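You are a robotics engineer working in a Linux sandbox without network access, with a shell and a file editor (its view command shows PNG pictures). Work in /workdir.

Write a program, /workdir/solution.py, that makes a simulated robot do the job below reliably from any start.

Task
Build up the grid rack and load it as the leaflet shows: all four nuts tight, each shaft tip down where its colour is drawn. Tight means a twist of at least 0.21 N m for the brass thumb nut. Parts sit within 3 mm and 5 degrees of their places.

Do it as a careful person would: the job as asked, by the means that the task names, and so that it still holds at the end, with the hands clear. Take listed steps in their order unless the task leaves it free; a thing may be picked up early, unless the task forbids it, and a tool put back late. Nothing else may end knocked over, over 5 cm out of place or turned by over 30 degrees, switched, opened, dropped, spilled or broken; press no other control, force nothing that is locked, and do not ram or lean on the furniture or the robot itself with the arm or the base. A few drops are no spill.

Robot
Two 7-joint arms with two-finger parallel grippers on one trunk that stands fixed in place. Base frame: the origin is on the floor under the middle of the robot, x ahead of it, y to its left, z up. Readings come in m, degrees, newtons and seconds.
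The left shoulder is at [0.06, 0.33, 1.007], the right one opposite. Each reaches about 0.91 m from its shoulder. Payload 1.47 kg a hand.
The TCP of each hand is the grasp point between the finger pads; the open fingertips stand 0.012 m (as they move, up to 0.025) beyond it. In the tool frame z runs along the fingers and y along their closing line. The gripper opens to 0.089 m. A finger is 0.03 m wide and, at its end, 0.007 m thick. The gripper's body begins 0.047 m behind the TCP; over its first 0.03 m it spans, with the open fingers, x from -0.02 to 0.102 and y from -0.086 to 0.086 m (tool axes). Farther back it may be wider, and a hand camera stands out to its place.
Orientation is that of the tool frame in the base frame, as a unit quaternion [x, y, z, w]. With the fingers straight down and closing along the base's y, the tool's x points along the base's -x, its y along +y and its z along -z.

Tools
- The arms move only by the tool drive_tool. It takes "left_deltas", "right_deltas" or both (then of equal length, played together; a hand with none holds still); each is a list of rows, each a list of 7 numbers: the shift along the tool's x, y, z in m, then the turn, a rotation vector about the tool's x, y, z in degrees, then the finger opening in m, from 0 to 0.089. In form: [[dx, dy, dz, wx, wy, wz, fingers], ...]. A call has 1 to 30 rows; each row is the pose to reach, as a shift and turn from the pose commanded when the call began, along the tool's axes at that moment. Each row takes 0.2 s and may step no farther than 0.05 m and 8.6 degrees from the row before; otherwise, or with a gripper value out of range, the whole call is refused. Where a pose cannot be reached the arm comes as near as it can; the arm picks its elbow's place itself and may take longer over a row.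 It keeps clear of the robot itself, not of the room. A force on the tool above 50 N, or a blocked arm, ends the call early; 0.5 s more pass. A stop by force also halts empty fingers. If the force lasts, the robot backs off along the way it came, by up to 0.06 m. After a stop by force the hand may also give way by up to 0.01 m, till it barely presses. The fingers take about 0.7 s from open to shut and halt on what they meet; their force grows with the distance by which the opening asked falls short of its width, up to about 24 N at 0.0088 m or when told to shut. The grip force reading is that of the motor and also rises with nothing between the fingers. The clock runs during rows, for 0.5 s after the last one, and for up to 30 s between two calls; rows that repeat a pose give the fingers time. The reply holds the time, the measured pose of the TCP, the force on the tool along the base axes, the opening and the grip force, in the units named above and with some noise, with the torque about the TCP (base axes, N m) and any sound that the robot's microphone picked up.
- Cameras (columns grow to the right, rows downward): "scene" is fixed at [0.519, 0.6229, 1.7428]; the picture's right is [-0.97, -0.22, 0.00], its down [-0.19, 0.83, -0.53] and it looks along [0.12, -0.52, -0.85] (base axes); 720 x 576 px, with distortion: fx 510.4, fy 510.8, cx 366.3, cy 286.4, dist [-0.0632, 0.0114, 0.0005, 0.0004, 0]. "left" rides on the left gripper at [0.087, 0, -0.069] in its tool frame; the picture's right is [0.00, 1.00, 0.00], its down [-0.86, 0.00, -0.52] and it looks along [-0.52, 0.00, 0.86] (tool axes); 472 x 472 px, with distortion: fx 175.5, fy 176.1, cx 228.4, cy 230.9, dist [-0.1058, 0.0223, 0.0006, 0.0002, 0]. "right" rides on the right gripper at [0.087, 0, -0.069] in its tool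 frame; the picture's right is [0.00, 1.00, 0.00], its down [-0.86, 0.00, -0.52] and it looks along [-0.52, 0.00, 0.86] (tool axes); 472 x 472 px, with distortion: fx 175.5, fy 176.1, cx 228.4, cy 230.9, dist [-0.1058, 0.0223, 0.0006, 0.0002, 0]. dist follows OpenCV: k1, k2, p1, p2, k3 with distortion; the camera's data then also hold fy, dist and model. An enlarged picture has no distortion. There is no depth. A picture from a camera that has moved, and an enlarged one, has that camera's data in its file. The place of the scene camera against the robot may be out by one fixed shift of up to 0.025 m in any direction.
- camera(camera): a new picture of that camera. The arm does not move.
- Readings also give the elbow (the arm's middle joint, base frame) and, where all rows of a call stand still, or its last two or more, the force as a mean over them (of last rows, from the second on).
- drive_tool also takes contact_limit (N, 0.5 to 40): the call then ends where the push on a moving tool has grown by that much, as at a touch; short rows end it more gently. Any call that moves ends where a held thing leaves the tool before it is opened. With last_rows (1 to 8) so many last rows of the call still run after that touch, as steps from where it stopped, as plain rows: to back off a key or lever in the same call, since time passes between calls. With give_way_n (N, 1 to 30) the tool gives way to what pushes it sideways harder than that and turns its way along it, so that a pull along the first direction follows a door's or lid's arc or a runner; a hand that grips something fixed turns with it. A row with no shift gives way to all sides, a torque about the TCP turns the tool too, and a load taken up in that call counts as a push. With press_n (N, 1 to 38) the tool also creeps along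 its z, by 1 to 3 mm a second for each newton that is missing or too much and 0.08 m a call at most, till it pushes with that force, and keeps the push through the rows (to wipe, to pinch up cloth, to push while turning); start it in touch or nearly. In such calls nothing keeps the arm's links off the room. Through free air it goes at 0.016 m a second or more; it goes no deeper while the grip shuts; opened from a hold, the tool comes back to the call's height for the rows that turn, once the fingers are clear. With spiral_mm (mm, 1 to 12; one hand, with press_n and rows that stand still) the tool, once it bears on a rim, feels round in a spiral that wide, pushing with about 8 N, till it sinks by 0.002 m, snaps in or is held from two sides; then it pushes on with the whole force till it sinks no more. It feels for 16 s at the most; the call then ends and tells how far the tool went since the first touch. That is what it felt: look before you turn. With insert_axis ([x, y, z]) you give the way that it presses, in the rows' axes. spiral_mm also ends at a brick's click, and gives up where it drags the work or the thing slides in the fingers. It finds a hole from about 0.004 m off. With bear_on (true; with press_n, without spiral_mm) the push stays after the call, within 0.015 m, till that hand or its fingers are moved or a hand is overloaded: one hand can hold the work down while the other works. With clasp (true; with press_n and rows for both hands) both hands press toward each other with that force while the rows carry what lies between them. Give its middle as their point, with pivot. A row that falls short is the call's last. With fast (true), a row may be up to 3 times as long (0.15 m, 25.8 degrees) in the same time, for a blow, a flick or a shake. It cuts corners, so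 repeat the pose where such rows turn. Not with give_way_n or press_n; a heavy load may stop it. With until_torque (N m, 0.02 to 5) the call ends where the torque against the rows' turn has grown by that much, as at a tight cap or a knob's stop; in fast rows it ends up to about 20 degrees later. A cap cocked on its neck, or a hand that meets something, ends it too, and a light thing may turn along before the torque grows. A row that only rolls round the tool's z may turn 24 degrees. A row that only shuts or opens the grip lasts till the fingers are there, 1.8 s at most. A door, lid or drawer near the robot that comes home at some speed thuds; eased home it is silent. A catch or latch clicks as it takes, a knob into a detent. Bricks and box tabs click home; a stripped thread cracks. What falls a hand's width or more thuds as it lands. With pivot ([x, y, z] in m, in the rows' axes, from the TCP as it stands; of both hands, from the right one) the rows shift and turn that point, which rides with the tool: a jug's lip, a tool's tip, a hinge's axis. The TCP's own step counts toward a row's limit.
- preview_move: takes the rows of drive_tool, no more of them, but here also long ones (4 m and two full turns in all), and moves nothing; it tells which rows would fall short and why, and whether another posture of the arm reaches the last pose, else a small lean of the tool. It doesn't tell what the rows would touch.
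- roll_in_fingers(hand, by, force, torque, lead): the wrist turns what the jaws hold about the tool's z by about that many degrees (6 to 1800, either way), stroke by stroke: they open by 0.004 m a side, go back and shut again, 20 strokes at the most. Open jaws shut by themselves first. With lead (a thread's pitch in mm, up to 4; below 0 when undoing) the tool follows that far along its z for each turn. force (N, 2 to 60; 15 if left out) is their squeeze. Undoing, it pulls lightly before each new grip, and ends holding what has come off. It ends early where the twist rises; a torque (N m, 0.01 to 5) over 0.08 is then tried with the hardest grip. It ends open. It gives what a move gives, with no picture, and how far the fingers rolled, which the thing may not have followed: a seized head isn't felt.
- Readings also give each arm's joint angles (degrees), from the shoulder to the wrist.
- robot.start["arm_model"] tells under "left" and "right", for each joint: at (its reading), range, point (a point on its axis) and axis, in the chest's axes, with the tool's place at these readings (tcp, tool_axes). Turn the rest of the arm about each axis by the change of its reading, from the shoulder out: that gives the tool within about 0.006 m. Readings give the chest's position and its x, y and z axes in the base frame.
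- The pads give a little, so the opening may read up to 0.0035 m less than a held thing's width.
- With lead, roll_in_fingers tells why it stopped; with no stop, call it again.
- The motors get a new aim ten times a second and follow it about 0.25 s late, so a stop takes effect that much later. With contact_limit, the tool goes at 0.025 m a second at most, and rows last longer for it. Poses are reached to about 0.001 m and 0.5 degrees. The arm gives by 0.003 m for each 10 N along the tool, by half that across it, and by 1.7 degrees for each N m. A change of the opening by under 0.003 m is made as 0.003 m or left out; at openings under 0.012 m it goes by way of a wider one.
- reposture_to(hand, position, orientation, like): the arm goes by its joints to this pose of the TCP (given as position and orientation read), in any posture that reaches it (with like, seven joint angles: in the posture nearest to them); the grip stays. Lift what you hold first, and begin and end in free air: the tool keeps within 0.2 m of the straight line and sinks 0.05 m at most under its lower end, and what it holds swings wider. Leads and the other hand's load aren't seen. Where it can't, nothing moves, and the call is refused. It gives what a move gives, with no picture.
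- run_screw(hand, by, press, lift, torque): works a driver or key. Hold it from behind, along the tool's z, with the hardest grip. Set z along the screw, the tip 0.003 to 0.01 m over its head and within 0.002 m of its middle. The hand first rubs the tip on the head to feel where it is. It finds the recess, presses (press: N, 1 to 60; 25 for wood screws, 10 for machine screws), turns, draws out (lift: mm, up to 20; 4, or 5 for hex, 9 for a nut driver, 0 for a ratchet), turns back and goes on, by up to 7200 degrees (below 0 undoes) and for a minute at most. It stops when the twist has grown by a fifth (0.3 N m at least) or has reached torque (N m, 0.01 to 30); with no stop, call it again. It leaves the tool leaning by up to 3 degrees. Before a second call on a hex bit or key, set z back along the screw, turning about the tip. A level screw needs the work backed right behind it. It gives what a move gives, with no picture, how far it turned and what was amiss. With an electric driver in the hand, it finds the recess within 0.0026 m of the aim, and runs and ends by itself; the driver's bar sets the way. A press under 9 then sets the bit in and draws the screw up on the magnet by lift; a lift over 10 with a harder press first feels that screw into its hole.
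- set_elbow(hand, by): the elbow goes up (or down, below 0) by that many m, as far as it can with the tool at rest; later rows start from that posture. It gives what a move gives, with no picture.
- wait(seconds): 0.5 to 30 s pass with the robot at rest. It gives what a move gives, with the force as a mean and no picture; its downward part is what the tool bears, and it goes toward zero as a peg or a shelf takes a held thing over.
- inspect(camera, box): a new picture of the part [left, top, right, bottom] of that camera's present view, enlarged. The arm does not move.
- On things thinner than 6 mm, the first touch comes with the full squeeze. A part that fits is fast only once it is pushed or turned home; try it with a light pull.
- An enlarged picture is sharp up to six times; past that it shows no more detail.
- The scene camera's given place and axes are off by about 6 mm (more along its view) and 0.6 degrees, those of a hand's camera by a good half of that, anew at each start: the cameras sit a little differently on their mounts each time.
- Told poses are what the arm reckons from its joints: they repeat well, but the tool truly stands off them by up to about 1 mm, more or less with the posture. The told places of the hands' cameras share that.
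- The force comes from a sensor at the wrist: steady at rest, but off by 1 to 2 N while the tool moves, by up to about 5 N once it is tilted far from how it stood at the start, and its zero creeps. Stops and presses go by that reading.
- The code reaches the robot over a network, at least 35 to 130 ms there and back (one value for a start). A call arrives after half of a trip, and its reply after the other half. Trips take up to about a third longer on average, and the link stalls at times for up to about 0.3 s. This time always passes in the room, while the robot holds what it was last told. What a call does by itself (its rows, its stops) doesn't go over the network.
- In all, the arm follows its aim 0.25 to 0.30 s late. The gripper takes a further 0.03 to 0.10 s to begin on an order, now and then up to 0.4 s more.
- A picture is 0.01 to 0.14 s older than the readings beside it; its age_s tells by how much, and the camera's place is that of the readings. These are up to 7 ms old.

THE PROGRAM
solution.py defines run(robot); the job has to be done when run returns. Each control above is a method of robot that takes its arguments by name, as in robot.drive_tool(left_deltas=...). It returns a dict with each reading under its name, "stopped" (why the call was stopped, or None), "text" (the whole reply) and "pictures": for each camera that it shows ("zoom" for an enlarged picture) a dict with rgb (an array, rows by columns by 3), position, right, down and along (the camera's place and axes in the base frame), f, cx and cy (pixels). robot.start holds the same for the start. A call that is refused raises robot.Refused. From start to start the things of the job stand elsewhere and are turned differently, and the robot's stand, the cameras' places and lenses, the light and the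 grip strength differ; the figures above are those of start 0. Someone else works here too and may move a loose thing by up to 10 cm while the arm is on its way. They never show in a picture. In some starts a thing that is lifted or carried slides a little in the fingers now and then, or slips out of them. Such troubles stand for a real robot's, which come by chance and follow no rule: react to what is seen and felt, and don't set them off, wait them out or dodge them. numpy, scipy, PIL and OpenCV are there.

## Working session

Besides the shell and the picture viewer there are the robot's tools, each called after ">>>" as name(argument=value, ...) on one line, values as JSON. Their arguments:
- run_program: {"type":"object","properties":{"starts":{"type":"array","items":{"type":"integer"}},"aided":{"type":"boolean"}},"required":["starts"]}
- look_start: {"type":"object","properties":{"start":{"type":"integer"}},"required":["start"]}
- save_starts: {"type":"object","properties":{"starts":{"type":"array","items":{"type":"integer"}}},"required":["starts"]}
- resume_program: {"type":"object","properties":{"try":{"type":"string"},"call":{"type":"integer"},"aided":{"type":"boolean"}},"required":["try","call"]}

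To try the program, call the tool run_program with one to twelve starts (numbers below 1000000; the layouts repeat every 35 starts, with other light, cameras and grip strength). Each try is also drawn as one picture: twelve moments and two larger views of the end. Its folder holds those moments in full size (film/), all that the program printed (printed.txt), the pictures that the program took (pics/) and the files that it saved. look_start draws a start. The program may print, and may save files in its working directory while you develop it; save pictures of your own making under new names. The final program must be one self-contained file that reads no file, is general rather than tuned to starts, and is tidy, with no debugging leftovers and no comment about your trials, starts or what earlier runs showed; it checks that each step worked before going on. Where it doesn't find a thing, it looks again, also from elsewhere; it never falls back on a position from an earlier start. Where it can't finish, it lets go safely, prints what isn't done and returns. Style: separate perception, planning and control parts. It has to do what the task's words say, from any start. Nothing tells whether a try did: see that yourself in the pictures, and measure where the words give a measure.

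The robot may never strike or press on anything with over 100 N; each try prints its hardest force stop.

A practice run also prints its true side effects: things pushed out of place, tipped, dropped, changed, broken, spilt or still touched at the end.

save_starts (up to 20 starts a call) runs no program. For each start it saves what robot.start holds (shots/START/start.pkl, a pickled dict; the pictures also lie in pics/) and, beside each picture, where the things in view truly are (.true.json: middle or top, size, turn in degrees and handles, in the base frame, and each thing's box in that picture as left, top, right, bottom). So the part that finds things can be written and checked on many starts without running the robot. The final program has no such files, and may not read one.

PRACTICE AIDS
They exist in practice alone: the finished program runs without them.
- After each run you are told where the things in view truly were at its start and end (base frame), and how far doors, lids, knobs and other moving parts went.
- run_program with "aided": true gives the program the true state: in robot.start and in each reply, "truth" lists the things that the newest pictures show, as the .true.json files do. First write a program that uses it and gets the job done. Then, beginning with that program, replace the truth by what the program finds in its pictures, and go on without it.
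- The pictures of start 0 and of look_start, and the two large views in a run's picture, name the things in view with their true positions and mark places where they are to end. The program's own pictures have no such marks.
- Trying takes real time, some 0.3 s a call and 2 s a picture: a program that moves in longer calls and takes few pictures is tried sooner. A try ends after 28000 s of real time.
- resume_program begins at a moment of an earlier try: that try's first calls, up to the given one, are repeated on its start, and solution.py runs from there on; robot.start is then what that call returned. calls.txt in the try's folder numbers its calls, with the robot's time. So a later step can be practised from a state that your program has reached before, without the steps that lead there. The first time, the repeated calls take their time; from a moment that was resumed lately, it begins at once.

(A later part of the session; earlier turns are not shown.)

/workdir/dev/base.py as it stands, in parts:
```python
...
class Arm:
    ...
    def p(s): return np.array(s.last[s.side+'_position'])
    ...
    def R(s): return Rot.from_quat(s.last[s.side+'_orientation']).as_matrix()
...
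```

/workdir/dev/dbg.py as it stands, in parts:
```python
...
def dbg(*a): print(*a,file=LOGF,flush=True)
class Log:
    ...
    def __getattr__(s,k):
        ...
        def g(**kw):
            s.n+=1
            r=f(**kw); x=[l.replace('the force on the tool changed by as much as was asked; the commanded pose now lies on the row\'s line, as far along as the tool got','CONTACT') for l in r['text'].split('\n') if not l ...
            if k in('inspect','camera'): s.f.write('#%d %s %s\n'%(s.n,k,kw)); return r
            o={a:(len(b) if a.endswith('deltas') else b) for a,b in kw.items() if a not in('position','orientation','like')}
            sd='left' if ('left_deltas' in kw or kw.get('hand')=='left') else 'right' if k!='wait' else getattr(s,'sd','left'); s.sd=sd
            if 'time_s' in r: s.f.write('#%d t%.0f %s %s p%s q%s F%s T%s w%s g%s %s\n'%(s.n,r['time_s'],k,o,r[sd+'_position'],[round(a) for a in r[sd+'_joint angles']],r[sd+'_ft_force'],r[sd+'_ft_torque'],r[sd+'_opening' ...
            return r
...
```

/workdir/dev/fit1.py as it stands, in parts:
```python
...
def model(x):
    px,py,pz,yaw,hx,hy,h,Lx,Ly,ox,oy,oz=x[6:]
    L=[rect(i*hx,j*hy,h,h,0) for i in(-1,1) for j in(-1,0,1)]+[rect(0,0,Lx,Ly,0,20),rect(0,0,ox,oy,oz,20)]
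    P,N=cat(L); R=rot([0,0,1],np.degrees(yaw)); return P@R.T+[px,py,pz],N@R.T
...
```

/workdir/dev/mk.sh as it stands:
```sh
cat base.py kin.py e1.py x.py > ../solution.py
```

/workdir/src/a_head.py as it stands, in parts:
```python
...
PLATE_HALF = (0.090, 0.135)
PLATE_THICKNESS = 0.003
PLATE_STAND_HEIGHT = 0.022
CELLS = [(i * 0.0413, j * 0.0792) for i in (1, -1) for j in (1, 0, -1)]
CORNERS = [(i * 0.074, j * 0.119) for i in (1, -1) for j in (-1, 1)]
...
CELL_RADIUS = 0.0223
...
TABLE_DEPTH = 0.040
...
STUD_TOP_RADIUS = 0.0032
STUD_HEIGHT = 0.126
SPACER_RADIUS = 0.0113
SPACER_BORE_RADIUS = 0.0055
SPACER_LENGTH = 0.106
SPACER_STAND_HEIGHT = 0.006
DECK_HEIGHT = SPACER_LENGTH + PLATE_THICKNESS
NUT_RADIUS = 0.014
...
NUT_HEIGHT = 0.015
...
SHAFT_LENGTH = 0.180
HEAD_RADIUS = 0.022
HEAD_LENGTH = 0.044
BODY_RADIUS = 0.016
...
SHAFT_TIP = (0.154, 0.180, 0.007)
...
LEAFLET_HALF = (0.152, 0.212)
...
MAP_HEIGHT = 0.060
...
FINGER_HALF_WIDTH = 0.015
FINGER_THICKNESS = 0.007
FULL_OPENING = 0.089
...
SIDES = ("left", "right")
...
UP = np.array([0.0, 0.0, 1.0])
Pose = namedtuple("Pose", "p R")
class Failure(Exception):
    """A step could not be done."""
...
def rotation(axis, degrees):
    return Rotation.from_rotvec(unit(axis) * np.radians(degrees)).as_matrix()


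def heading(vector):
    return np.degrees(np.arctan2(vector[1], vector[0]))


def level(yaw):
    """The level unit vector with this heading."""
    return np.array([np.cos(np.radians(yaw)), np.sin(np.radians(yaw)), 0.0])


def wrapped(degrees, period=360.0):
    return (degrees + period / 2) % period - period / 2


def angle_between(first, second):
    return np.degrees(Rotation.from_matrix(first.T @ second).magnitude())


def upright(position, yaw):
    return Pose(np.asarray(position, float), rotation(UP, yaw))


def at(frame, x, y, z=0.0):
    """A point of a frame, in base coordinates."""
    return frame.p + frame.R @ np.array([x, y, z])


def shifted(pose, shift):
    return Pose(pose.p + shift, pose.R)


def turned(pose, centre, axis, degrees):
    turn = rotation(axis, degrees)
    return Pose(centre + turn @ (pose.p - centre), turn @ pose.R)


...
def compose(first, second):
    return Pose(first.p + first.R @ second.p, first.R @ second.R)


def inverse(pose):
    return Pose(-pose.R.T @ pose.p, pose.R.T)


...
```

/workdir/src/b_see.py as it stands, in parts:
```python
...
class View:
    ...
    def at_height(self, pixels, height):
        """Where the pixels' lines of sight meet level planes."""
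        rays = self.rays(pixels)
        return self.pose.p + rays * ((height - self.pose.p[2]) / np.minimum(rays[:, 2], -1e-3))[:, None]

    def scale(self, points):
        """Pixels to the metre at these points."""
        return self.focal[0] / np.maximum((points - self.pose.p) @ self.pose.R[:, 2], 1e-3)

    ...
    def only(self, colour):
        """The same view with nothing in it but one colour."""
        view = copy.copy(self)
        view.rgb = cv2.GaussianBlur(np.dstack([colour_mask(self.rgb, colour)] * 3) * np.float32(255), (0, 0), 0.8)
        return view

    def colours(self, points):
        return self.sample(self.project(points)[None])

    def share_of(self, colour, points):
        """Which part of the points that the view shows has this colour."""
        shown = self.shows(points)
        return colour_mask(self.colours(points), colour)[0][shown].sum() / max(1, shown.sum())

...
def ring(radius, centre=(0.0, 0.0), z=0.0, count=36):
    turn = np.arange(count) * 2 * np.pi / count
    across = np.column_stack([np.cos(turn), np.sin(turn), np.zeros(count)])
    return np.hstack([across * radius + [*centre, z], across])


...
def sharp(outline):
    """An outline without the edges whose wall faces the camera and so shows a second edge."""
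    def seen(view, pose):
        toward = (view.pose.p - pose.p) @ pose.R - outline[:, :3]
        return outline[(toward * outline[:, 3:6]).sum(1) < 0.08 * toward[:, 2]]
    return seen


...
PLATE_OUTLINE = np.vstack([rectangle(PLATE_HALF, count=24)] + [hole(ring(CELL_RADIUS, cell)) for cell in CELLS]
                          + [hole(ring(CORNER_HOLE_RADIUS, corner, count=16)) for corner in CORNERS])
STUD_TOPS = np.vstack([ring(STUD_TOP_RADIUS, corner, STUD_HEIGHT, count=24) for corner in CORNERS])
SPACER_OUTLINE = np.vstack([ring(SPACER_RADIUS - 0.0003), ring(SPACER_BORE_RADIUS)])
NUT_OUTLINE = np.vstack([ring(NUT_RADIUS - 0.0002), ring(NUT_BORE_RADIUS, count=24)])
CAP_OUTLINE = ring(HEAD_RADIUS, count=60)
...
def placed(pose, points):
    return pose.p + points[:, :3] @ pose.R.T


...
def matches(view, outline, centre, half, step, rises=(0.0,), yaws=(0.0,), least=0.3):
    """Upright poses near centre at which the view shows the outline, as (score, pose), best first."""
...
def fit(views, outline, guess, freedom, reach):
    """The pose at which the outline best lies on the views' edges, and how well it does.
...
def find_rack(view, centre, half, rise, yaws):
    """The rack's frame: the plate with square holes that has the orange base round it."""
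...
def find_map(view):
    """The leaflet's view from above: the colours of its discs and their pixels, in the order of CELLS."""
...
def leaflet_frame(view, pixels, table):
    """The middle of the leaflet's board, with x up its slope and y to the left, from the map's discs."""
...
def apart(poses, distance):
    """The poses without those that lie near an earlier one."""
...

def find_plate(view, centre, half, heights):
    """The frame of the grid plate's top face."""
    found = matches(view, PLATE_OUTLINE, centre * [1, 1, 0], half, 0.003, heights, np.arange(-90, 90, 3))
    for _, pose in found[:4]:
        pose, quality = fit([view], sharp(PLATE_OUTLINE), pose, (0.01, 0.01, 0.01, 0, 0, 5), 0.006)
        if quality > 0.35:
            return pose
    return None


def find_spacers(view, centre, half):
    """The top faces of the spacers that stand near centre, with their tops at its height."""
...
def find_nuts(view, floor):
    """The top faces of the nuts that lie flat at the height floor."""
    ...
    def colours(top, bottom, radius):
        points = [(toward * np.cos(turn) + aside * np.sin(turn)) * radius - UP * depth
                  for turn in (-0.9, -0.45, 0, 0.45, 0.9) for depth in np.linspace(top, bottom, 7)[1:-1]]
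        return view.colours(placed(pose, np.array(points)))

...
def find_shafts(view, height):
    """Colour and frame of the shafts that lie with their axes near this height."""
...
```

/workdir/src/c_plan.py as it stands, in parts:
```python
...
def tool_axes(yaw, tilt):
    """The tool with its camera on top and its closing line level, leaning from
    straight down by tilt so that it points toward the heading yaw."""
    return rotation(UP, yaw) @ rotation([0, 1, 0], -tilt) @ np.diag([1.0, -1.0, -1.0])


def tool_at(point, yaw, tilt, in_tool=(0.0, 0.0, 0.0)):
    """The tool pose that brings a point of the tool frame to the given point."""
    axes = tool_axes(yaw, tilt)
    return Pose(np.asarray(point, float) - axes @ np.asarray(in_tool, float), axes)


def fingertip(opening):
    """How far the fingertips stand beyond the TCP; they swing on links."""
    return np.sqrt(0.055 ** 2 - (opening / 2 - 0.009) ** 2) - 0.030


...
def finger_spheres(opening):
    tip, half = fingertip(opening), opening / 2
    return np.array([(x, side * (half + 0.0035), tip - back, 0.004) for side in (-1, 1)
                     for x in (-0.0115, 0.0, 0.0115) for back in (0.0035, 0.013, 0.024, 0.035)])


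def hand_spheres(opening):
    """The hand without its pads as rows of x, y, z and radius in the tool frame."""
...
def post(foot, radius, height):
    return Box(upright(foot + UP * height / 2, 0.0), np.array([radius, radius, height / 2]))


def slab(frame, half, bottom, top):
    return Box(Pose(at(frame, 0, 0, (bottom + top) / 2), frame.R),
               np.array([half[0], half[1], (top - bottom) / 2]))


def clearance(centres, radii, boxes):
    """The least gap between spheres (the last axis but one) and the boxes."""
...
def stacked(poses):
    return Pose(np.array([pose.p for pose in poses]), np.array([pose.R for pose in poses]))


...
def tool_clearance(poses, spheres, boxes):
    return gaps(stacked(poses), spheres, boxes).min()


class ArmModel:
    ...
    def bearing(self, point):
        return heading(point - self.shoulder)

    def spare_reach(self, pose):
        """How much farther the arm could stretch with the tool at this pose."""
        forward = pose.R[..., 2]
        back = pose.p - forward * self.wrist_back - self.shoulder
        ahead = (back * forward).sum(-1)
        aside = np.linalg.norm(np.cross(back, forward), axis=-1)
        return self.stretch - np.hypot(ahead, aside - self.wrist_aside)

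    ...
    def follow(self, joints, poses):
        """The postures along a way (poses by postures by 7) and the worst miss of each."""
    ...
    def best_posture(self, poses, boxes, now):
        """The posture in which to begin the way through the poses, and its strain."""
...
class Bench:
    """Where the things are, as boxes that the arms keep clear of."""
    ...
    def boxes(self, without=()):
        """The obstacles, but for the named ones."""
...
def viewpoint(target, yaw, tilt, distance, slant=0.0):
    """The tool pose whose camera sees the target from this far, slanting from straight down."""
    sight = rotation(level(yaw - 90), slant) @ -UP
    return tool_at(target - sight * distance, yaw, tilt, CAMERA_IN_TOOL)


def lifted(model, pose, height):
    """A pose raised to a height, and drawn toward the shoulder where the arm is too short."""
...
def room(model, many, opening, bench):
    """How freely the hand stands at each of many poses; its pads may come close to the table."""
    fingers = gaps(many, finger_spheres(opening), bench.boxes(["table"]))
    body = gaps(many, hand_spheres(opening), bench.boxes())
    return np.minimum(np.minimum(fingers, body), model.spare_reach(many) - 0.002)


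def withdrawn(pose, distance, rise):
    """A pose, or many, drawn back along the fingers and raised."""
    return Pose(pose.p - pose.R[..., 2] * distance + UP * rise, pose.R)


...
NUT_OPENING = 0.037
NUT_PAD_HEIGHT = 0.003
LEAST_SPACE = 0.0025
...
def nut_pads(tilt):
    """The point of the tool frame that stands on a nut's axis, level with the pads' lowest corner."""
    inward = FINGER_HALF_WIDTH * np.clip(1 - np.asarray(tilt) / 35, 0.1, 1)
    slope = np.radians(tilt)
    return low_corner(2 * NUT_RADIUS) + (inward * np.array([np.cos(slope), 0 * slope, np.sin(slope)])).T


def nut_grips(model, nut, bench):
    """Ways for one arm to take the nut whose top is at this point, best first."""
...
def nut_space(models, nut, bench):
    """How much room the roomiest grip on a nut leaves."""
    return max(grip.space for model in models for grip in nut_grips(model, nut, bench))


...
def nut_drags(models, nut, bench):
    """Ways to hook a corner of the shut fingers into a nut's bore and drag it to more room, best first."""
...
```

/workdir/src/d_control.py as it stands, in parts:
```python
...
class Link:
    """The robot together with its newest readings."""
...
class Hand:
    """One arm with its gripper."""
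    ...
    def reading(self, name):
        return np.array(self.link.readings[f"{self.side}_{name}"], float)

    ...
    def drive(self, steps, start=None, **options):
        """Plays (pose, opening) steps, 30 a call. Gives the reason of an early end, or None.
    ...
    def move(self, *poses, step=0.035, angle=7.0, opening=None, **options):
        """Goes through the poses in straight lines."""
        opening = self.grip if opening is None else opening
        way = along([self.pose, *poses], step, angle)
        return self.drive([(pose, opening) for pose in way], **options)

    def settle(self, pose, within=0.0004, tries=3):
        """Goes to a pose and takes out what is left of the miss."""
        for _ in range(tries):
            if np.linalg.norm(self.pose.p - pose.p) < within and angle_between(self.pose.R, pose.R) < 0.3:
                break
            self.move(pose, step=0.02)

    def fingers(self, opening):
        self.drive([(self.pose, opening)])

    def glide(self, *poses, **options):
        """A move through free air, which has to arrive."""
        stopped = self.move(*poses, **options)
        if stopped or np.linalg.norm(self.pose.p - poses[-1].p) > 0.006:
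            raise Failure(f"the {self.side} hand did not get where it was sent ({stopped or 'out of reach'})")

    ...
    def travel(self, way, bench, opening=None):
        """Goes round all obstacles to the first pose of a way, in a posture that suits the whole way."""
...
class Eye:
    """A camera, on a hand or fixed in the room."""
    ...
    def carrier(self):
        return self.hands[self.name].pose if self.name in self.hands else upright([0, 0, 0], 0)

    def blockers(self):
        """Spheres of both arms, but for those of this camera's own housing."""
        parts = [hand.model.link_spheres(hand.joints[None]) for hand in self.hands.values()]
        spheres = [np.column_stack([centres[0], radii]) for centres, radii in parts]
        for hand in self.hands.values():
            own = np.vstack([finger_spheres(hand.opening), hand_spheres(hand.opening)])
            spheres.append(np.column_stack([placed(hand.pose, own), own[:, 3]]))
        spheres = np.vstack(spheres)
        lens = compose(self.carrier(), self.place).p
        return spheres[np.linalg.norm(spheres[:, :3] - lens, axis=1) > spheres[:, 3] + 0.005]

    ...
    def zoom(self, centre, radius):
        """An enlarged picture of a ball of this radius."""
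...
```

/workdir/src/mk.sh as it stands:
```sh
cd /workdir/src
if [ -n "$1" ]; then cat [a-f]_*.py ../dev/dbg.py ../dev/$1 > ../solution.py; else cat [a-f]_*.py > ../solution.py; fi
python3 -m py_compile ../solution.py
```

```bash
cd /workdir/src; python3 - <<'E'
s=open('b_see.py').read()
s=s.replace('''def find_plate(''','''def locate(view, outline, guess, within, rise=0.0):
    """A level, round face that lies within a distance of the guess, or None; rise is its play in height."""
    step = max(np.linalg.norm(outline[:, :2], axis=1).max() / 20, 1 / view.scale(guess))
    rises = np.linspace(-rise, rise, 2 * int(rise / 0.004) + 1) if rise > 0.004 else [0.0]
    found = matches(view, outline, guess, (within, within), step, rises, least=0.4)
    if not found:
        return None
    return fit([view], outline, found[0][1], (within, within, rise, 0, 0, 0), max(2 * step, 0.001))[0].p


def find_plate(''')
s=s.replace('''STUD_TOPS = np.vstack([ring(STUD_TOP_RADIUS, corner, STUD_HEIGHT, count=24) for corner in CORNERS])
''','''STUD_OUTLINE = ring(STUD_TOP_RADIUS)
BORE_OUTLINE = ring(SPACER_BORE_RADIUS)
''').replace("ring(SPACER_RADIUS - 0.0003), ring(SPACER_BORE_RADIUS)]","ring(SPACER_RADIUS - 0.0003), ring(SPACER_MOUTH_RADIUS)]")
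open('b_see.py','w').write(s)
s=open('a_head.py').read()
s=s.replace("SPACER_BORE_RADIUS = 0.0055","SPACER_MOUTH_RADIUS = 0.0055\nSPACER_BORE_RADIUS = 0.0045")
open('a_head.py','w').write(s)

s=open('c_plan.py').read()
s+='''def turning_axes(model, stud, bench):
    """Heading, tilt and half stroke with which an arm best turns the nut on a stud."""
    foot = stud + UP * (DECK_HEIGHT + NUT_PAD_HEIGHT - STUD_HEIGHT)
    for half, tilt in ((65, 0), (55, 10), (50, 20), (45, 30), (35, 30), (35, 40), (30, 48)):
        yaw = model.bearing(stud)
        stroke = [tool_at(foot, yaw + swing, tilt, nut_pads(tilt)) for swing in np.linspace(-half, half, 7)]
        way = [shifted(stroke[3], UP * 0.03), *stroke]
        if (model.spare_reach(stacked(way)).min() > 0.015
                and tool_clearance(way, hand_spheres(NUT_OPENING), bench.boxes()) > 0.005
                and model.best_posture(way, bench.boxes(), model.zero)[1] < 25):
            return yaw, tilt, half
    return None


PLATE_OPENING = 0.0756
PLATE_WIDTH = 0.050


def plate_hold(lean, depth):
    """The tool's pose in the plate's frame, with one finger this deep in each of the middle holes."""
    axes = rotation([0, 1, 0], -lean) @ tool_axes(-90, 15 - lean / 2)
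    tips = np.array([(x * FINGER_HALF_WIDTH, y * (PLATE_WIDTH / 2 + FINGER_THICKNESS), fingertip(PLATE_WIDTH))
                     for x in (-1, 1) for y in (-1, 1)])
    return Pose(axes[:, 2] * (-depth - (tips @ axes[2]).min()) / axes[2, 2], axes)


def plate_lean(model, rack, depth):
    """How far the tool has to lean forward, and the plate with it, to get over the studs."""
    for total in range(0, 25):
        pitch = np.clip(total - 6, 0, 4)
        plate = Pose(at(rack, 0, 0, STUD_HEIGHT + 0.008 + pitch * 0.0013), rack.R @ rotation([0, 1, 0], -pitch))
        if model.spare_reach(compose(plate, plate_hold(total - pitch, depth))) > 0.008:
            break
    return total - pitch, pitch


def rod(top, radius, length):
    """Spheres along a round part that runs down from the top of a frame."""
    depths = np.linspace(min(radius, length / 2), length - min(radius, length / 2), int(length / radius) + 1)
    return np.array([[*at(top, 0, 0, -depth), radius] for depth in depths])


def sheet(frame):
    """Spheres all over the grid plate."""
    return np.array([[*at(frame, x * PLATE_HALF[0], y * PLATE_HALF[1]), 0.012]
                     for x in np.linspace(-0.9, 0.9, 9) for y in np.linspace(-0.93, 0.93, 13)])


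def standing(tool, held, point):
    """The tool pose, turned least from this one, that stands a held part upright with its top at a point."""
    turn = Rotation.align_vectors([UP], [tool.R @ held.R[:, 2]])[0].as_matrix()
    return Pose(point - turn @ tool.R @ held.p, turn @ tool.R)


def search_pattern(yaw, step, rings, reach):
    """Level shifts by which to feel for a hole: rings round the aim, then along the heading yaw."""
    shifts = [np.zeros(3)]
    for k in range(1, rings + 1):
        shifts += [level(yaw + 60 * j / k) * step * k for j in sorted(range(6 * k), key=lambda j: abs(wrapped(60 * j / k, 180)))]
    return shifts + [level(yaw) * far * sign for far in np.arange(step * (rings + 1), reach, step) for sign in (1, -1)]


'''
open('c_plan.py','w').write(s)

s=open('d_control.py').read()
s=s.replace('''    def glide(self''','''    def lower(self, distance, limit=5.0, step=0.002, start=None):
        """Goes straight down till it touches; gives the distance that was left."""
        goal = shifted(start or self.pose, -UP * distance)
        self.move(goal, step=step, contact_limit=limit)
        return max(0.0, self.pose.p[2] - goal.p[2])

    def take(self, width):
        """Shuts the fingers, which have to meet a part of this width."""
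        self.fingers(0.0)
        if not width - 0.005 < self.opening < width + 0.003:
            raise Failure("the fingers missed the part")

    def release(self, opening):
        self.fingers(opening)
        self.load = np.zeros((0, 4))

    def feel_in(self, above, shifts, depth, slack, limit):
        """Lowers the load from a pose, with one shift after another, till it goes in; gives that pose."""
        for shift in shifts:
            start = shifted(above, shift)
            self.settle(start, within=0.0006, tries=2)
            if self.lower(depth, limit, start=start) < slack:
                return start
            self.move(start, step=0.005)
        raise Failure("the part did not go in")

    def glide(self''')
s=s.replace('''own = np.vstack([finger_spheres(hand.opening), hand_spheres(hand.opening)])''','''own = np.vstack([finger_spheres(hand.opening), hand_spheres(hand.opening)])''')
open('d_control.py','w').write(s)
E
cat > e_job.py <<'E'
# ---------------------------------------------------------------------------
# The job
# ---------------------------------------------------------------------------
WORK_AREA = np.array([0.72, 0.0, 0.78])
CALIBRATION_VIEWS = [(0, 31, 10), (45, 60, 25), (60, 30, 15), (0, 15, 5), (-60, 30, 15), (-45, 60, 25)]
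HANDOVER = np.array([0.62, -0.08, 1.12])
SPACER_TILT = 51.6
SPACER_GRIP_DEPTH = 0.014
SHAFT_BALANCE = 0.073
HEAD_GRIP_DEPTH = 0.008
HEAD_TILT = 50.0
HEAD_OPENING = 0.058


class Cell:
    """The robot at its bench: looking round, and keeping track of the things."""

    def __init__(self, robot):
        self.link = Link(robot)
        self.hands = {side: Hand(self.link, side) for side in SIDES}
        self.models = [hand.model for hand in self.hands.values()]
        self.eyes = {name: Eye(self.link, name, self.hands) for name in (*SIDES, "scene")}
        self.bench = Bench(upright(WORK_AREA, 0.0))
        self.bench.things["unseen"] = [slab(self.bench.rack, (0.3, 0.7), -TABLE_DEPTH, 0.17)]
        self.racks = {}
        self.colours = None
        self.spacers, self.nuts, self.shafts, self.plate = [], [], [], None

    def park(self, side):
        hand, aside = self.hands[side], 1 if side == "left" else -1
        rest = tool_at(hand.model.shoulder + [0.32, aside * 0.14, 0.11], aside * 20, 15)
        if np.linalg.norm(hand.pose.p - rest.p) > 0.02:
            hand.travel([rest], self.bench)

    def use(self, side):
        """The hand of one side, with the other out of its way and the rack as this arm measures it."""
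        self.park(SIDES[1 - SIDES.index(side)])
        self.bench.rack = self.racks.get(side, self.bench.rack)
        return self.hands[side]

    def look(self, side, target, radius, swing=0.0, tilt=20.0, slant=10.0, distance=0.4):
        hand = self.use(side)
        pose = viewpoint(target, hand.model.bearing(target) + swing, tilt, distance, slant)
        hand.travel([lifted(hand.model, pose, 0.0)], self.bench, FULL_OPENING)
        return self.eyes[side].zoom(target, radius)

    def side_of(self, point):
        return "left" if point[1] > self.bench.rack.p[1] - 0.03 else "right"

    def survey(self):
        self.spot_rack()
        for side in reversed(SIDES):
            self.calibrate(side)
            self.scan(side)
            if self.colours is None:
                self.read_leaflet(side)
        if self.colours is None:
            raise Failure("the leaflet could not be read")
        del self.bench.things["unseen"]

    def spot_rack(self):
        """Finds the rack roughly: with the scene camera, past the parked arms, then with the hands' cameras."""
        def views():
            yield self.eyes["scene"].view()
            for side in SIDES:
                self.park(side)
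            yield self.eyes["scene"].view()
            for side in SIDES:
                yield self.look(side, WORK_AREA, 0.4, distance=0.45)

        for view in views():
            rack = find_rack(view, WORK_AREA, (0.25, 0.45), 0.12, np.arange(-44, 45, 4))
            if rack is not None:
                self.bench.rack = rack
                self.bench.things["unseen"] = [slab(rack, (0.25, 0.55), -TABLE_DEPTH, 0.13)]
                return
        raise Failure("the rack was not found")

    def calibrate(self, side):
        """Measures the rack, and how the hand's camera sits, from all round."""
        rack, views = None, []
        for swing, tilt, slant in CALIBRATION_VIEWS:
            views.append(self.look(side, self.bench.rack.p, 0.17, swing, tilt, slant, 0.35))
            rack = rack or find_rack(views[-1], self.bench.rack.p, (0.05, 0.05), 0.04,
                                     heading(self.bench.rack.R[:, 0]) + np.arange(-8, 9, 4))
            self.bench.rack = rack or self.bench.rack
        mount, rack, quality = calibrate(views, self.bench.rack)
        if quality < 0.4:
            raise Failure(f"the {side} camera did not make out the rack")
        self.eyes[side].mount, self.racks[side], self.bench.rack = mount, rack, rack

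    def read_leaflet(self, side):
        """Reads the colours from the leaflet's view from above, and notes where its board stands."""
        eye = self.eyes[side]
        self.look(side, at(self.bench.rack, 0.25, -0.1), 0.2, tilt=55, slant=40, distance=0.45)
        for y, x in itertools.product((-0.15, -0.35, 0.05, 0.25, 0.45), (0.25, 0.12)):
            view = eye.zoom(at(self.bench.rack, x, y, 0.02), 0.17)
            found = find_map(view)
            if found:
                view = eye.zoom(view.at_height(found[1], self.bench.table + MAP_HEIGHT).mean(0), 0.07)
                again = find_map(view)
                if again and again[0] == found[0]:
                    self.colours = again[0]
                    board = leaflet_frame(view, again[1], self.bench.table)
                    self.bench.things["leaflet"] = [slab(board, LEAFLET_HALF, -0.01, 0.004)]
                    return

    def scan(self, side, shift=(0.0, 0.0)):
        """Looks over the rack and over one side of it for the loose parts."""
        aside = 1 if side == "left" else -1
        for y in (0.0, 0.32 * aside):
            middle = at(self.bench.rack, shift[0] - 0.02, shift[1] + y, -0.03)
            view = self.look(side, middle, 0.27)
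            table = self.bench.table
            self.nuts = apart(find_nuts(view, table) + self.nuts, NUT_RADIUS)
            if y and side == "left":
                tops = np.append(middle[:2], table + SPACER_STAND_HEIGHT + SPACER_LENGTH)
                self.spacers = apart(find_spacers(view, tops, (0.27, 0.27)) + self.spacers, SPACER_RADIUS)
                self.plate = self.plate or find_plate(view, middle, (0.15, 0.15), [table + PLATE_STAND_HEIGHT + PLATE_THICKNESS])
            if y and side == "right":
                self.shafts = find_shafts(view, self.bench.rack.p[2])
        self.note()

    def note(self, but=None):
        """Enters the loose parts as obstacles, but for the one that is to be taken."""
        things, table = self.bench.things, self.bench.table

        def posts(tops, radius):
            return [post(np.append(top.p[:2], table), radius, top.p[2] - table) for top in tops if top is not but]

        things["nuts"] = posts(self.nuts, NUT_RADIUS)
        things["spacers"] = posts(self.spacers, SPACER_RADIUS)
        things["plate"] = [slab(self.plate, PLATE_HALF, table - self.plate.p[2], 0.0)] if self.plate else []
        things["shafts"] = [slab(shaft.pose, (0.023, 0.023), -SHAFT_LENGTH, 0.0) for shaft in self.shafts if shaft is not but]
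        things.setdefault("pegs", posts([shifted(top, -UP * 0.07) for top in self.spacers], 0.008) or None)
        if things["pegs"] is None:
            del things["pegs"]

    def stud_top(self, side, corner):
        """A stud's top as the hand's camera sees it from where it is."""
        guess = self.bench.stud(corner)
        top = locate(self.eyes[side].zoom(guess, 0.015), STUD_OUTLINE, guess, 0.004)
        return guess if top is None else top


class Job(Cell):
    """The leaflet's steps."""

    def fit_spacer(self, corner):
        hand, eye, bench = self.use("left"), self.eyes["left"], self.bench
        if not self.spacers:
            self.scan("left")
        if not self.spacers:
            raise Failure("no spacer was found")
        spacer = min(self.spacers, key=lambda top: top.p[1])
        stud = bench.stud(corner)
        yaw = hand.model.bearing(stud)
        inside = np.array([0, 0, -SPACER_GRIP_DEPTH])
        grip = tool_at(spacer.p + inside, hand.model.bearing(spacer.p) / 2, SPACER_TILT)
        over = tool_at(stud + inside + UP * (SPACER_LENGTH + 0.005), yaw, SPACER_TILT)
        beside = shifted(over, UP * 0.015 - level(yaw) * 0.04)
        hand.travel([shifted(grip, UP * 0.05), grip, shifted(grip, UP * 0.16), beside, over,
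                     shifted(over, -UP * 0.13)], bench, 0.045)
        top = locate(eye.zoom(spacer.p, 0.03), SPACER_OUTLINE, spacer.p, 0.01, 0.003)
        self.spacers = [other for other in self.spacers if other is not spacer]
        self.note()
        if top is None:
            raise Failure("the spacer was not where it had been")
        grip = Pose(top + inside, grip.R)
        hand.settle(shifted(grip, UP * 0.045), within=0.001, tries=1)
        if hand.lower(0.045, step=0.005, start=shifted(grip, UP * 0.045)) > 0.003:
            raise Failure("something is in the way of the spacer")
        hand.take(2 * SPACER_RADIUS)
        held = compose(inverse(hand.pose), upright(top, 0.0))
        hand.load = rod(held, SPACER_RADIUS, SPACER_LENGTH)
        hand.glide(shifted(grip, UP * 0.05), step=0.008)
        hand.travel([beside], bench)
        stud = self.stud_top("left", corner)
        held = self.held_spacer(held)
        over = standing(over, held, stud + UP * (SPACER_LENGTH + 0.005))
        over = hand.feel_in(over, search_pattern(yaw, 0.002, 1, 0.013), 0.014, 0.004, 4.0)
        seat = shifted(over, -UP * (STUD_HEIGHT + 0.004))
        for limit in (7.0, 12.0, 16.0):
            hand.move(seat, step=0.005, contact_limit=limit)
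            if hand.pose.p[2] < seat.p[2] + 0.01:
                break
        hand.release(0.045)
        hand.glide(shifted(hand.pose, UP * 0.06))
        seated = bench.stud(corner, SPACER_LENGTH)
        top = locate(eye.zoom(seated, 0.025), SPACER_OUTLINE[:36], seated, 0.004)
        if top is None:
            raise Failure("the spacer is not on its stud")
        bench.things.setdefault("built", []).append(post(bench.stud(corner, 0), SPACER_RADIUS, SPACER_LENGTH))

    def held_spacer(self, held):
        """Where the spacer sits in the hand: its top, and its lean from the far end of its bore."""
        tool = self.hands["left"].pose
        guess = compose(tool, held)
        view = self.eyes["left"].zoom(guess.p, 0.02)
        top = locate(view, SPACER_OUTLINE, guess.p, 0.008, 0.008)
        if top is None:
            raise Failure("the spacer is not seen in the hand")
        end = locate(view, BORE_OUTLINE, top - guess.R[:, 2] * SPACER_LENGTH, 0.008)
        axis = guess.R[:, 2]
        return compose(inverse(tool), Pose(top, Rotation.align_vectors([axis], [UP])[0].as_matrix()))

    def fit_plate(self):
        hand, eye, bench = self.use("left"), self.eyes["left"], self.bench
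        if self.plate is None:
            self.scan("left")
        if self.plate is None:
            raise Failure("the grid plate was not found")
        plate = find_plate(self.look("left", self.plate.p, 0.2, distance=0.3), self.plate.p, (0.12, 0.12), [self.plate.p[2]])
        self.plate = None
        if plate is None:
            raise Failure("the grid plate was not where it had been")
        plate = upright(plate.p, wrapped(heading(plate.R[:, 0]), 180))
        depth = min(0.024, plate.p[2] - bench.table - 0.002)
        lean, pitch = plate_lean(hand.model, bench.rack, depth)
        hold = plate_hold(lean, depth)
        aim = Pose(at(bench.rack, 0, 0, STUD_HEIGHT + 0.008 + pitch * 0.0013), bench.rack.R @ rotation([0, 1, 0], -pitch))
        beside = shifted(aim, at(bench.rack, -0.02, 0.05, 0.022) - bench.rack.p)
        grip = compose(plate, hold)
        hand.travel([withdrawn(grip, 0.05, 0), grip, shifted(grip, UP * 0.17), compose(beside, hold), compose(aim, hold)],
                    bench, PLATE_OPENING)
        plate, quality = fit([eye.view()], sharp(PLATE_OUTLINE), plate, (0.008, 0.008, 0, 0, 0, 3), 0.005)
        if quality < 0.3:
            raise Failure("the grid plate has been moved")
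        grip = compose(plate, hold)
        hand.settle(withdrawn(grip, 0.035, 0), within=0.001, tries=1)
        hand.move(grip, step=0.004, contact_limit=5.0)
        if np.linalg.norm(hand.pose.p - grip.p) > 0.005:
            raise Failure("the fingers did not get into the grid plate's holes")
        hand.take(PLATE_WIDTH)
        self.note()
        held = compose(inverse(hand.pose), plate)
        hand.load = sheet(held)
        hand.glide(shifted(grip, UP * 0.04), step=0.01)
        held = self.held_plate(held)
        hand.travel([compose(beside, inverse(held))], bench)
        seen = [self.stud_top("left", corner) - bench.stud(corner) for corner in CORNERS if corner[1] < 0]
        aim = shifted(aim, np.mean(seen, axis=0))
        held = self.held_plate(held)
        hand.glide(compose(aim, inverse(held)), step=0.015)
        held = self.held_plate(held)
        over = hand.feel_in(compose(aim, inverse(held)), search_pattern(0.0, 0.0015, 2, 0.0), 0.013 + pitch * 0.0026, 0.003, 4.0)
        seat = Pose(np.append(compose(over, held).p[:2], bench.rack.p[2] + DECK_HEIGHT - 0.002), bench.rack.R)
        hand.move(compose(seat, inverse(held)), step=0.002, angle=1.0, contact_limit=8.0)
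        hand.release(PLATE_OPENING)
        hand.glide(lifted(hand.model, withdrawn(hand.pose, 0.05, 0), 0.0), step=0.015)
        bench.things["built"].append(slab(bench.rack, PLATE_HALF, SPACER_LENGTH, DECK_HEIGHT))
        deck = shifted(bench.rack, UP * DECK_HEIGHT)
        view = self.look("left", deck.p, 0.17, tilt=31, slant=5, distance=0.27)
        found, quality = fit([view], sharp(PLATE_OUTLINE), deck, (0.01, 0.01, 0.025, 8, 8, 4), 0.006)
        if quality < 0.35 or np.linalg.norm(found.p - deck.p) > 0.005 or angle_between(found.R, deck.R) > 2.5:
            raise Failure("the grid plate does not lie on the spacers")
        self.deck = upright(np.append(found.p[:2], deck.p[2]), heading(found.R[:, 0]))

    def held_plate(self, held):
        """Where the grid plate sits in the hand."""
        tool, view = self.hands["left"].pose, self.eyes["left"].view()
        plate, quality = fit([view], sharp(PLATE_OUTLINE), compose(tool, held), (0.012, 0.012, 0.012, 12, 12, 8), 0.008)
        if quality < 0.3:
            raise Failure("the grid plate is not seen in the hand")
        return compose(inverse(tool), plate)

    def take_nut(self, nut, later=lambda grip: []):
        """Picks a nut up; gives the hand and the nut's place in it. later gives the poses that are to follow."""
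        self.note(but=nut)
        grips = sorted((grip for model in self.models for grip in nut_grips(model, nut.p, self.bench)[:6]
                        if grip.space > LEAST_SPACE), key=lambda grip: -grip.merit)
        for grip in grips:
            hand = self.hands[grip.side]
            way = [grip.approach, grip.pose, grip.approach, lifted(hand.model, grip.approach, self.bench.table + 0.2), *later(grip)]
            if hand.model.best_posture(way, self.bench.boxes(), hand.joints)[1] < np.inf:
                break
        else:
            raise Failure("there is no room to take a nut")
        self.use(grip.side).travel(way, self.bench, NUT_OPENING)
        seen = self.nut_near(grip.side, nut)
        self.nuts = [other for other in self.nuts if other is not nut]
        shift = seen.p - nut.p
        hand.settle(shifted(grip.approach, shift), within=0.001, tries=1)
        hand.move(shifted(grip.pose, shift), step=0.004, contact_limit=4.0)
        try:
            if np.linalg.norm(hand.pose.p - grip.pose.p - shift) > 0.004:
                raise Failure("the fingers did not get down beside the nut")
            hand.take(2 * NUT_RADIUS)
        except Failure:
            hand.move(shifted(grip.approach, shift), step=0.01, opening=NUT_OPENING)
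            raise
        held = compose(inverse(hand.pose), seen)
        hand.load = rod(held, NUT_RADIUS, NUT_HEIGHT)
        hand.glide(shifted(grip.pose, shift + UP * 0.004), shifted(grip.approach, shift), step=0.012)
        return hand, held

    def nut_near(self, side, nut):
        """A close look at a nut, which has to lie where it was seen before."""
        seen = [top for top in find_nuts(self.eyes[side].zoom(nut.p, 0.035), self.bench.table)
                if np.linalg.norm(top.p - nut.p) < 0.007]
        if not seen:
            others = [other for other in self.nuts if other is not nut]
            self.nuts = apart(find_nuts(self.eyes[side].view(), self.bench.table) + others, NUT_RADIUS)
            raise Failure("the nut was not where it had been")
        return seen[0]

    def drag_nut(self, nut):
        """Hooks a fingertip into a nut's bore and draws it to where there is more room."""
        self.note(but=nut)
        drags = nut_drags(self.models, nut.p, self.bench)
        if not drags:
            raise Failure("there is no room to move a nut")
        drag = drags[0]
        hand = self.use(drag.side)
        hand.travel([shifted(drag.pose, UP * 0.03), drag.pose, shifted(drag.pose, drag.shift)], self.bench, 0.03)
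        seen = self.nut_near(drag.side, nut)
        hand.fingers(0.0)
        over = shifted(drag.pose, seen.p - nut.p + UP * 0.012)
        hand.glide(over, step=0.01)
        hand.settle(over)
        hand.lower(0.016, 3.0, 0.001, start=over)
        hand.move(shifted(hand.pose, drag.shift), step=0.003, contact_limit=12.0)
        hand.move(shifted(hand.pose, UP * 0.03), step=0.01)
        self.nuts = [other for other in self.nuts if other is not nut]
        view = self.look(drag.side, nut.p + drag.shift, 0.12, slant=15, distance=0.33)
        self.nuts = apart(find_nuts(view, self.bench.table) + self.nuts, NUT_RADIUS)

    def free_nuts(self):
        """Brings the nuts that the finished rack would shut in to where they can be taken."""
        bench = self.bench
        for _ in range(12):
            shut_in = None
            for nut in self.nuts:
                self.note(but=nut)
                built = copy.copy(bench)
                built.things = {**bench.things, "plate": [], "spacers": [], "built": [slab(bench.rack, PLATE_HALF, 0, DECK_HEIGHT)]}
                if nut_space(self.models, nut.p, built) < 0.004 and nut.p[0] > bench.rack.p[0]:
                    shut_in = nut
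                    break
            if shut_in is None:
                break
            if nut_space(self.models, shut_in.p, bench) < 0.004:
                self.drag_nut(shut_in)
                continue
            spots = np.array([at(bench.rack, -0.145, y, NUT_HEIGHT - TABLE_DEPTH) for y in np.linspace(-0.14, 0.14, 15)])
            spot = spots[np.argmax(clearance(spots[:, None], np.zeros(1), bench.boxes(["table", "rack", "studs"])))]
            hand, held = self.take_nut(shut_in)
            down = standing(turned(hand.pose, spot, UP, hand.model.bearing(spot) - heading(hand.pose.R[:, 0])), held, spot)
            hand.travel([shifted(down, UP * 0.03), down], bench)
            hand.lower(0.031, 3.0)
            hand.release(NUT_OPENING)
            hand.glide(shifted(down, UP * 0.05))
            self.nuts.append(upright(spot, 0.0))
        self.note()

    def start_nut(self, corners):
        """Sets a nut on one of these studs; gives its corner."""
        bench = self.bench
        for side in SIDES:
            if not self.nuts:
                self.scan(side)
        if not self.nuts:
            raise Failure("no nut was found")
        spaces = []
        for nut in self.nuts:
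            self.note(but=nut)
            spaces.append(nut_space(self.models, nut.p, bench))
        nut = self.nuts[np.argmax(spaces)]
        if max(spaces) < LEAST_SPACE:
            self.drag_nut(nut)
            raise Failure("the nut had to be moved first")

        def corner_for(side):
            return max(corners, key=lambda corner: corner[1] * (1 if side == "left" else -1) + corner[0] / 10)

        def over_stud(side, tool, held):
            stud = bench.stud(corner_for(side))
            tool = turned(tool, stud, UP, self.hands[side].model.bearing(stud) - heading(tool.R[:, 0]))
            return standing(tool, held, stud + UP * (NUT_HEIGHT + 0.004))

        def later(grip):
            over = over_stud(grip.side, grip.pose, compose(inverse(grip.pose), nut))
            return [shifted(over, UP * 0.015), shifted(over, -UP * 0.012)]

        hand, held = self.take_nut(nut, later)
        corner, eye = corner_for(hand.side), self.eyes[hand.side]
        over = over_stud(hand.side, hand.pose, held)
        yaw = heading(over.R[:, 0])
        hand.travel([shifted(over, UP * 0.02 - level(yaw) * 0.03), over], bench)
        stud = self.stud_top(hand.side, corner)
        guess = compose(hand.pose, held)
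        top = locate(eye.zoom(guess.p, 0.025), NUT_OUTLINE, guess.p, 0.008, 0.004)
        if top is None:
            raise Failure("the nut is not seen in the hand")
        held = compose(inverse(hand.pose), Pose(top, guess.R))
        over = standing(over, held, stud + UP * (NUT_HEIGHT + 0.004))
        hand.feel_in(over, search_pattern(yaw, 0.0012, 2, 0.0), 0.012, 0.004, 3.0)
        hand.release(NUT_OPENING)
        hand.glide(shifted(hand.pose, UP * 0.03), step=0.015)
        if self.nut_height(hand.side, corner) is None:
            raise Failure("the nut is not on its stud")
        bench.things["built"].append(post(bench.stud(corner, DECK_HEIGHT), NUT_RADIUS, NUT_HEIGHT))
        return corner

    def nut_height(self, side, corner):
        """How high the nut on a stud stands over the grid plate; None if there is none."""
        guess = self.bench.stud(corner, DECK_HEIGHT + NUT_HEIGHT + 0.004)
        view = self.eyes[side].zoom(guess, 0.025)
        top = locate(view, NUT_OUTLINE[:36], guess, 0.004, 0.012)
        if top is None or view.share_of("brass", placed(upright(top, 0.0), ring(0.0095))) < 0.5:
            return None
        return top[2] - guess[2] + 0.004

    def tighten(self, corner):
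        side = "left" if corner[1] > 0 else "right"
        hand, bench = self.use(side), self.bench
        axes = turning_axes(hand.model, bench.stud(corner), bench)
        if axes is None:
            raise Failure("a nut is out of reach")
        yaw, tilt, half = axes
        foot = bench.stud(corner, DECK_HEIGHT + NUT_PAD_HEIGHT)

        def pose(swing):
            return tool_at(foot, yaw + swing, tilt, nut_pads(tilt))

        hand.travel([shifted(pose(0), UP * 0.03), *(pose(swing) for swing in np.linspace(-half, half, 7))], bench, NUT_OPENING)
        foot = np.append(self.stud_top(side, corner)[:2], foot[2])
        hand.settle(shifted(pose(0), UP * 0.03), within=0.001, tries=1)
        if hand.lower(0.03, 4.0, 0.004, start=shifted(pose(0), UP * 0.03)) > 0.002:
            raise Failure("the fingers did not get down beside the nut")
        swings = np.linspace(half, -half, int(np.ceil(2 * half / 8.0)) + 1)
        now, hits, total = 0.0, 0, 0.0
        while hits < 3:
            if total > 9 * 360:
                raise Failure("the nut does not get tight")
            hand.drive([(pose(swing), NUT_OPENING) for swing in np.linspace(now, half, int((half - now) / 7.5) + 2)[1:]]
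                       + [(pose(half), 0.0)] * 2)
            twist = float(np.clip(0.0095 * hand.reading("grasp_force"), 0.22, 0.3))
            stopped = hand.drive([(pose(swing), 0.0) for swing in swings[1:]], start=pose(half), until_torque=twist)
            now = wrapped(heading(hand.pose.R[:, 0]) - yaw)
            total += half - now
            hits = hits + 1 if stopped and (not hits or half - now < 45) else 0
            hand.fingers(NUT_OPENING)
        hand.glide(*(pose(swing) for swing in np.linspace(now, 0, 4)), shifted(pose(0), UP * 0.03))
        height = self.nut_height(side, corner)
        if height is None or height > 0.004:
            raise Failure("the nut is not down on the grid plate")

    def load_shaft(self, cell, colour):
        bench, left, right = self.bench, self.hands["left"], self.hands["right"]
        taker = tool_at(HANDOVER - UP * HEAD_GRIP_DEPTH, -40, HEAD_TILT)
        giver = tool_at(HANDOVER - UP * SHAFT_BALANCE, 85, 90)
        if not any(shaft.colour == colour for shaft in self.shafts):
            self.scan("right")
        stock = [shaft for shaft in self.shafts if shaft.colour == colour]
        if not stock:
            raise Failure(f"no {colour} shaft was found")
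        shaft = max(stock, key=lambda shaft: shaft.pose.p[1])
        seat = at(self.deck, *cell, HEAD_LENGTH)
        seated = tool_at(seat - UP * HEAD_GRIP_DEPTH, left.model.bearing(seat), HEAD_TILT)
        over = shifted(seated, UP * (SHAFT_LENGTH - HEAD_LENGTH + 0.012))
        left.travel([withdrawn(taker, 0.13, 0.0), shifted(taker, UP * 0.04), taker, over, seated], bench, HEAD_OPENING)

        def grip_on(pose):
            for tilt in range(0, 31, 3):
                grip = tool_at(at(pose, 0, 0, -SHAFT_BALANCE), heading(pose.R[:, 2]), tilt)
                if right.model.spare_reach(shifted(grip, UP * 0.1)) > 0.015:
                    break
            return withdrawn(grip, -0.002, 0), turned(giver, giver.p, giver.R[:, 1], tilt)

        bench.rack = self.racks["right"]
        grip, given = grip_on(shaft.pose)
        right.travel([shifted(grip, UP * 0.07), grip, shifted(grip, UP * 0.12), given, withdrawn(given, 0.15, 0)], bench, 0.048)
        head = at(shaft.pose, 0, 0, -0.03)
        seen = [other for other in find_shafts(self.eyes["right"].zoom(head, 0.08), shaft.pose.p[2])
                if other.colour == colour and np.linalg.norm(at(other.pose, 0, 0, -0.03) - head) < 0.02]
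        self.shafts = [other for other in self.shafts if other is not shaft]
        self.note()
        if not seen:
            raise Failure("the shaft was not where it had been")
        grip, given = grip_on(seen[0].pose)
        right.glide(shifted(grip, UP * 0.05))
        if right.lower(0.05, step=0.005, start=shifted(grip, UP * 0.05)) > 0.004:
            raise Failure("the fingers did not get down beside the shaft")
        right.take(2 * BODY_RADIUS)
        held = compose(inverse(right.pose), seen[0].pose)
        right.load = rod(held, HEAD_RADIUS, SHAFT_LENGTH)
        right.glide(shifted(grip, UP * 0.1), step=0.015)
        right.travel([standing(given, held, HANDOVER)], bench)

        bench.rack = self.racks["left"]
        left.glide(shifted(taker, UP * 0.04))
        cap = self.cap_near(HANDOVER, colour, 0.02)
        left.glide(Pose(cap + UP * 0.025, taker.R))
        left.move(Pose(cap - UP * HEAD_GRIP_DEPTH, taker.R), step=0.005, contact_limit=5.0)
        cap = self.cap_near(cap, colour, 0.008)
        left.settle(Pose(cap - UP * HEAD_GRIP_DEPTH, taker.R), within=0.001, tries=1)
        left.take(2 * HEAD_RADIUS)
        right.release(0.06)
        held = compose(inverse(left.pose), upright(cap, 0.0))
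        left.load = rod(held, HEAD_RADIUS, SHAFT_LENGTH)
        right.glide(withdrawn(right.pose, 0.15, 0))

        left.travel([over], bench)
        cap = self.cap_near(compose(left.pose, held).p, colour, 0.008)
        held = Pose(compose(inverse(left.pose), upright(cap, 0.0)).p, held.R)
        yaw = heading(over.R[:, 0])
        over = standing(over, held, seat + UP * (SHAFT_LENGTH - HEAD_LENGTH + 0.012))
        entry = left.feel_in(over, search_pattern(yaw, 0.012, 0, 0.03), 0.027, 0.005, 4.0)
        sway = level(yaw) * (CELL_RADIUS - SHAFT_TIP[2])
        middle = shifted(over, -UP * 0.027)
        left.move(shifted(middle, sway), shifted(middle, -sway), middle, step=0.008)
        left.settle(middle, within=0.0006, tries=1)
        seated = standing(over, held, seat)
        left.move(shifted(seated, UP * 0.032), step=0.005, contact_limit=5.0)
        left.feel_in(shifted(seated, UP * 0.032), search_pattern(yaw, 0.002, 1, 0.0), 0.033, 0.004, 5.0)
        left.release(HEAD_OPENING)
        left.glide(shifted(left.pose, UP * 0.045), step=0.015)
        bench.things["built"].append(post(seat - UP * HEAD_LENGTH, HEAD_RADIUS, HEAD_LENGTH))
        cap = self.cap_near(seat, colour, 0.008)
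        if np.linalg.norm(cap - seat) > 0.004:
            raise Failure("the shaft is not seated")

    def cap_near(self, guess, colour, within):
        """The middle of an upright shaft's cap, seen by the left hand's camera."""
        cap = locate(self.eyes["left"].zoom(guess, HEAD_RADIUS + within + 0.005).only(colour), CAP_OUTLINE, guess, within, within)
        if cap is None:
            raise Failure("the shaft's cap is not seen")
        return cap

    def attempt(self, step, *arguments):
        for left in range(3, -1, -1):
            try:
                return step(*arguments)
            except Failure:
                if not left or any(len(hand.load) for hand in self.hands.values()):
                    raise

    def work(self):
        self.survey()
        self.attempt(self.free_nuts)
        for corner in CORNERS:
            self.attempt(self.fit_spacer, corner)
        self.attempt(self.fit_plate)
        for side in SIDES:
            if len(self.nuts) < len(CORNERS):
                self.scan(side)
        bare = list(CORNERS)
        while bare:
            corner = self.attempt(self.start_nut, bare)
            bare.remove(corner)
            self.attempt(self.tighten, corner)
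        self.note()
        for k in (2, 1, 0, 5, 4, 3):
            self.attempt(self.load_shaft, CELLS[k], self.colours[k])
        for side in SIDES:
            self.park(side)


def run(robot):
    try:
        Job(robot).work()
    except Failure as failure:
        print(f"Not done: {failure}")
E
cat > ../dev/y.py <<'E'
import traceback
SKIP=()
def fmt(x):
    if isinstance(x,Pose): return 'P(%s %s)'%((x.p*1e3).round(1).tolist(),Rotation.from_matrix(x.R).as_rotvec(degrees=True).round(1).tolist())
    if isinstance(x,np.ndarray): return str((x*1e3).round(1).tolist()) if x.size<=3 else 'arr'
    if isinstance(x,(list,tuple)): return '['+' '.join(fmt(y) for y in x[:6])+']'
    if isinstance(x,(float,np.floating)): return '%.4g'%x
    if isinstance(x,(str,int,type(None))): return str(x)
    return type(x).__name__
DEPTH=[0]; META={}
def spy(owner,name,top=False,args=True):
    g=globals(); f=g[name] if owner is None else getattr(owner,name)
    def w(*a,**k):
        if top: dbg('==',name,fmt(a[1:]))
        DEPTH[0]+=owner is None
        try: r=f(*a,**k)
        except Failure as e:
            if top: dbg('!!',name,e); print('!',name,JOB.link.robot.n,e)
            raise
        finally: DEPTH[0]-=owner is None
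        if DEPTH[0]==0 and not top: dbg('>>',name,fmt([x for x in a if isinstance(x,Pose) or (isinstance(x,np.ndarray) and x.size==3)]) if args else '','->',fmt(r).replace(', ',','))
        return r
    if owner is None: g[name]=w
    else: setattr(owner,name,w)
def eyed(name):
    f=getattr(Eye,name)
    def w(s,*a):
        v=f(s,*a); n=s.link.robot.n
        META[n]=dict(v.__dict__,rgb=cv2.imencode('.png',v.rgb.astype(np.uint8))[1],told=tuple(v.told),pose=tuple(v.pose),tool=tuple(s.carrier()))
        with open('views.pkl','ab') as o: pickle.dump((n,META.pop(n)),o)
        T=s.link.readings.get('truth') or []
        if a and a[1]<.21:
            for t in T:
                if np.linalg.norm(np.array(t['centre'])[:2]-a[0][:2])<.025: dbg('   T',t['name'][-9:],t['centre'],'yaw',t['yaw'],'tilt',t['tilt'],t['foot_top_z'])
        return v
    setattr(Eye,name,w)
def run(robot):
    global JOB
    for n in 'locate find_plate find_spacers find_nuts find_shafts calibrate turning_axes plate_lean leaflet_frame fit'.split(): spy(None,n,args=n in('locate',))
    for n in 'survey free_nuts drag_nut fit_spacer fit_plate start_nut tighten load_shaft'.split(): spy(Job,n,True)
    for n in 'held_plate nut_height'.split(): spy(Job,n,args=False)
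    eyed('zoom'); eyed('view')
    for n in SKIP: setattr(Job,n,lambda *a:None)
    JOB=Job(Log(robot))
    try: JOB.work(); print('all done')
    except Failure as e: print('Not done:',e)
    except Exception: print(traceback.format_exc()[-600:])
E
cd ..; sh src/mk.sh y.py; df -h . | tail -1
```

```text
/dev/vda        252G  2.1G   80G   3% /
```

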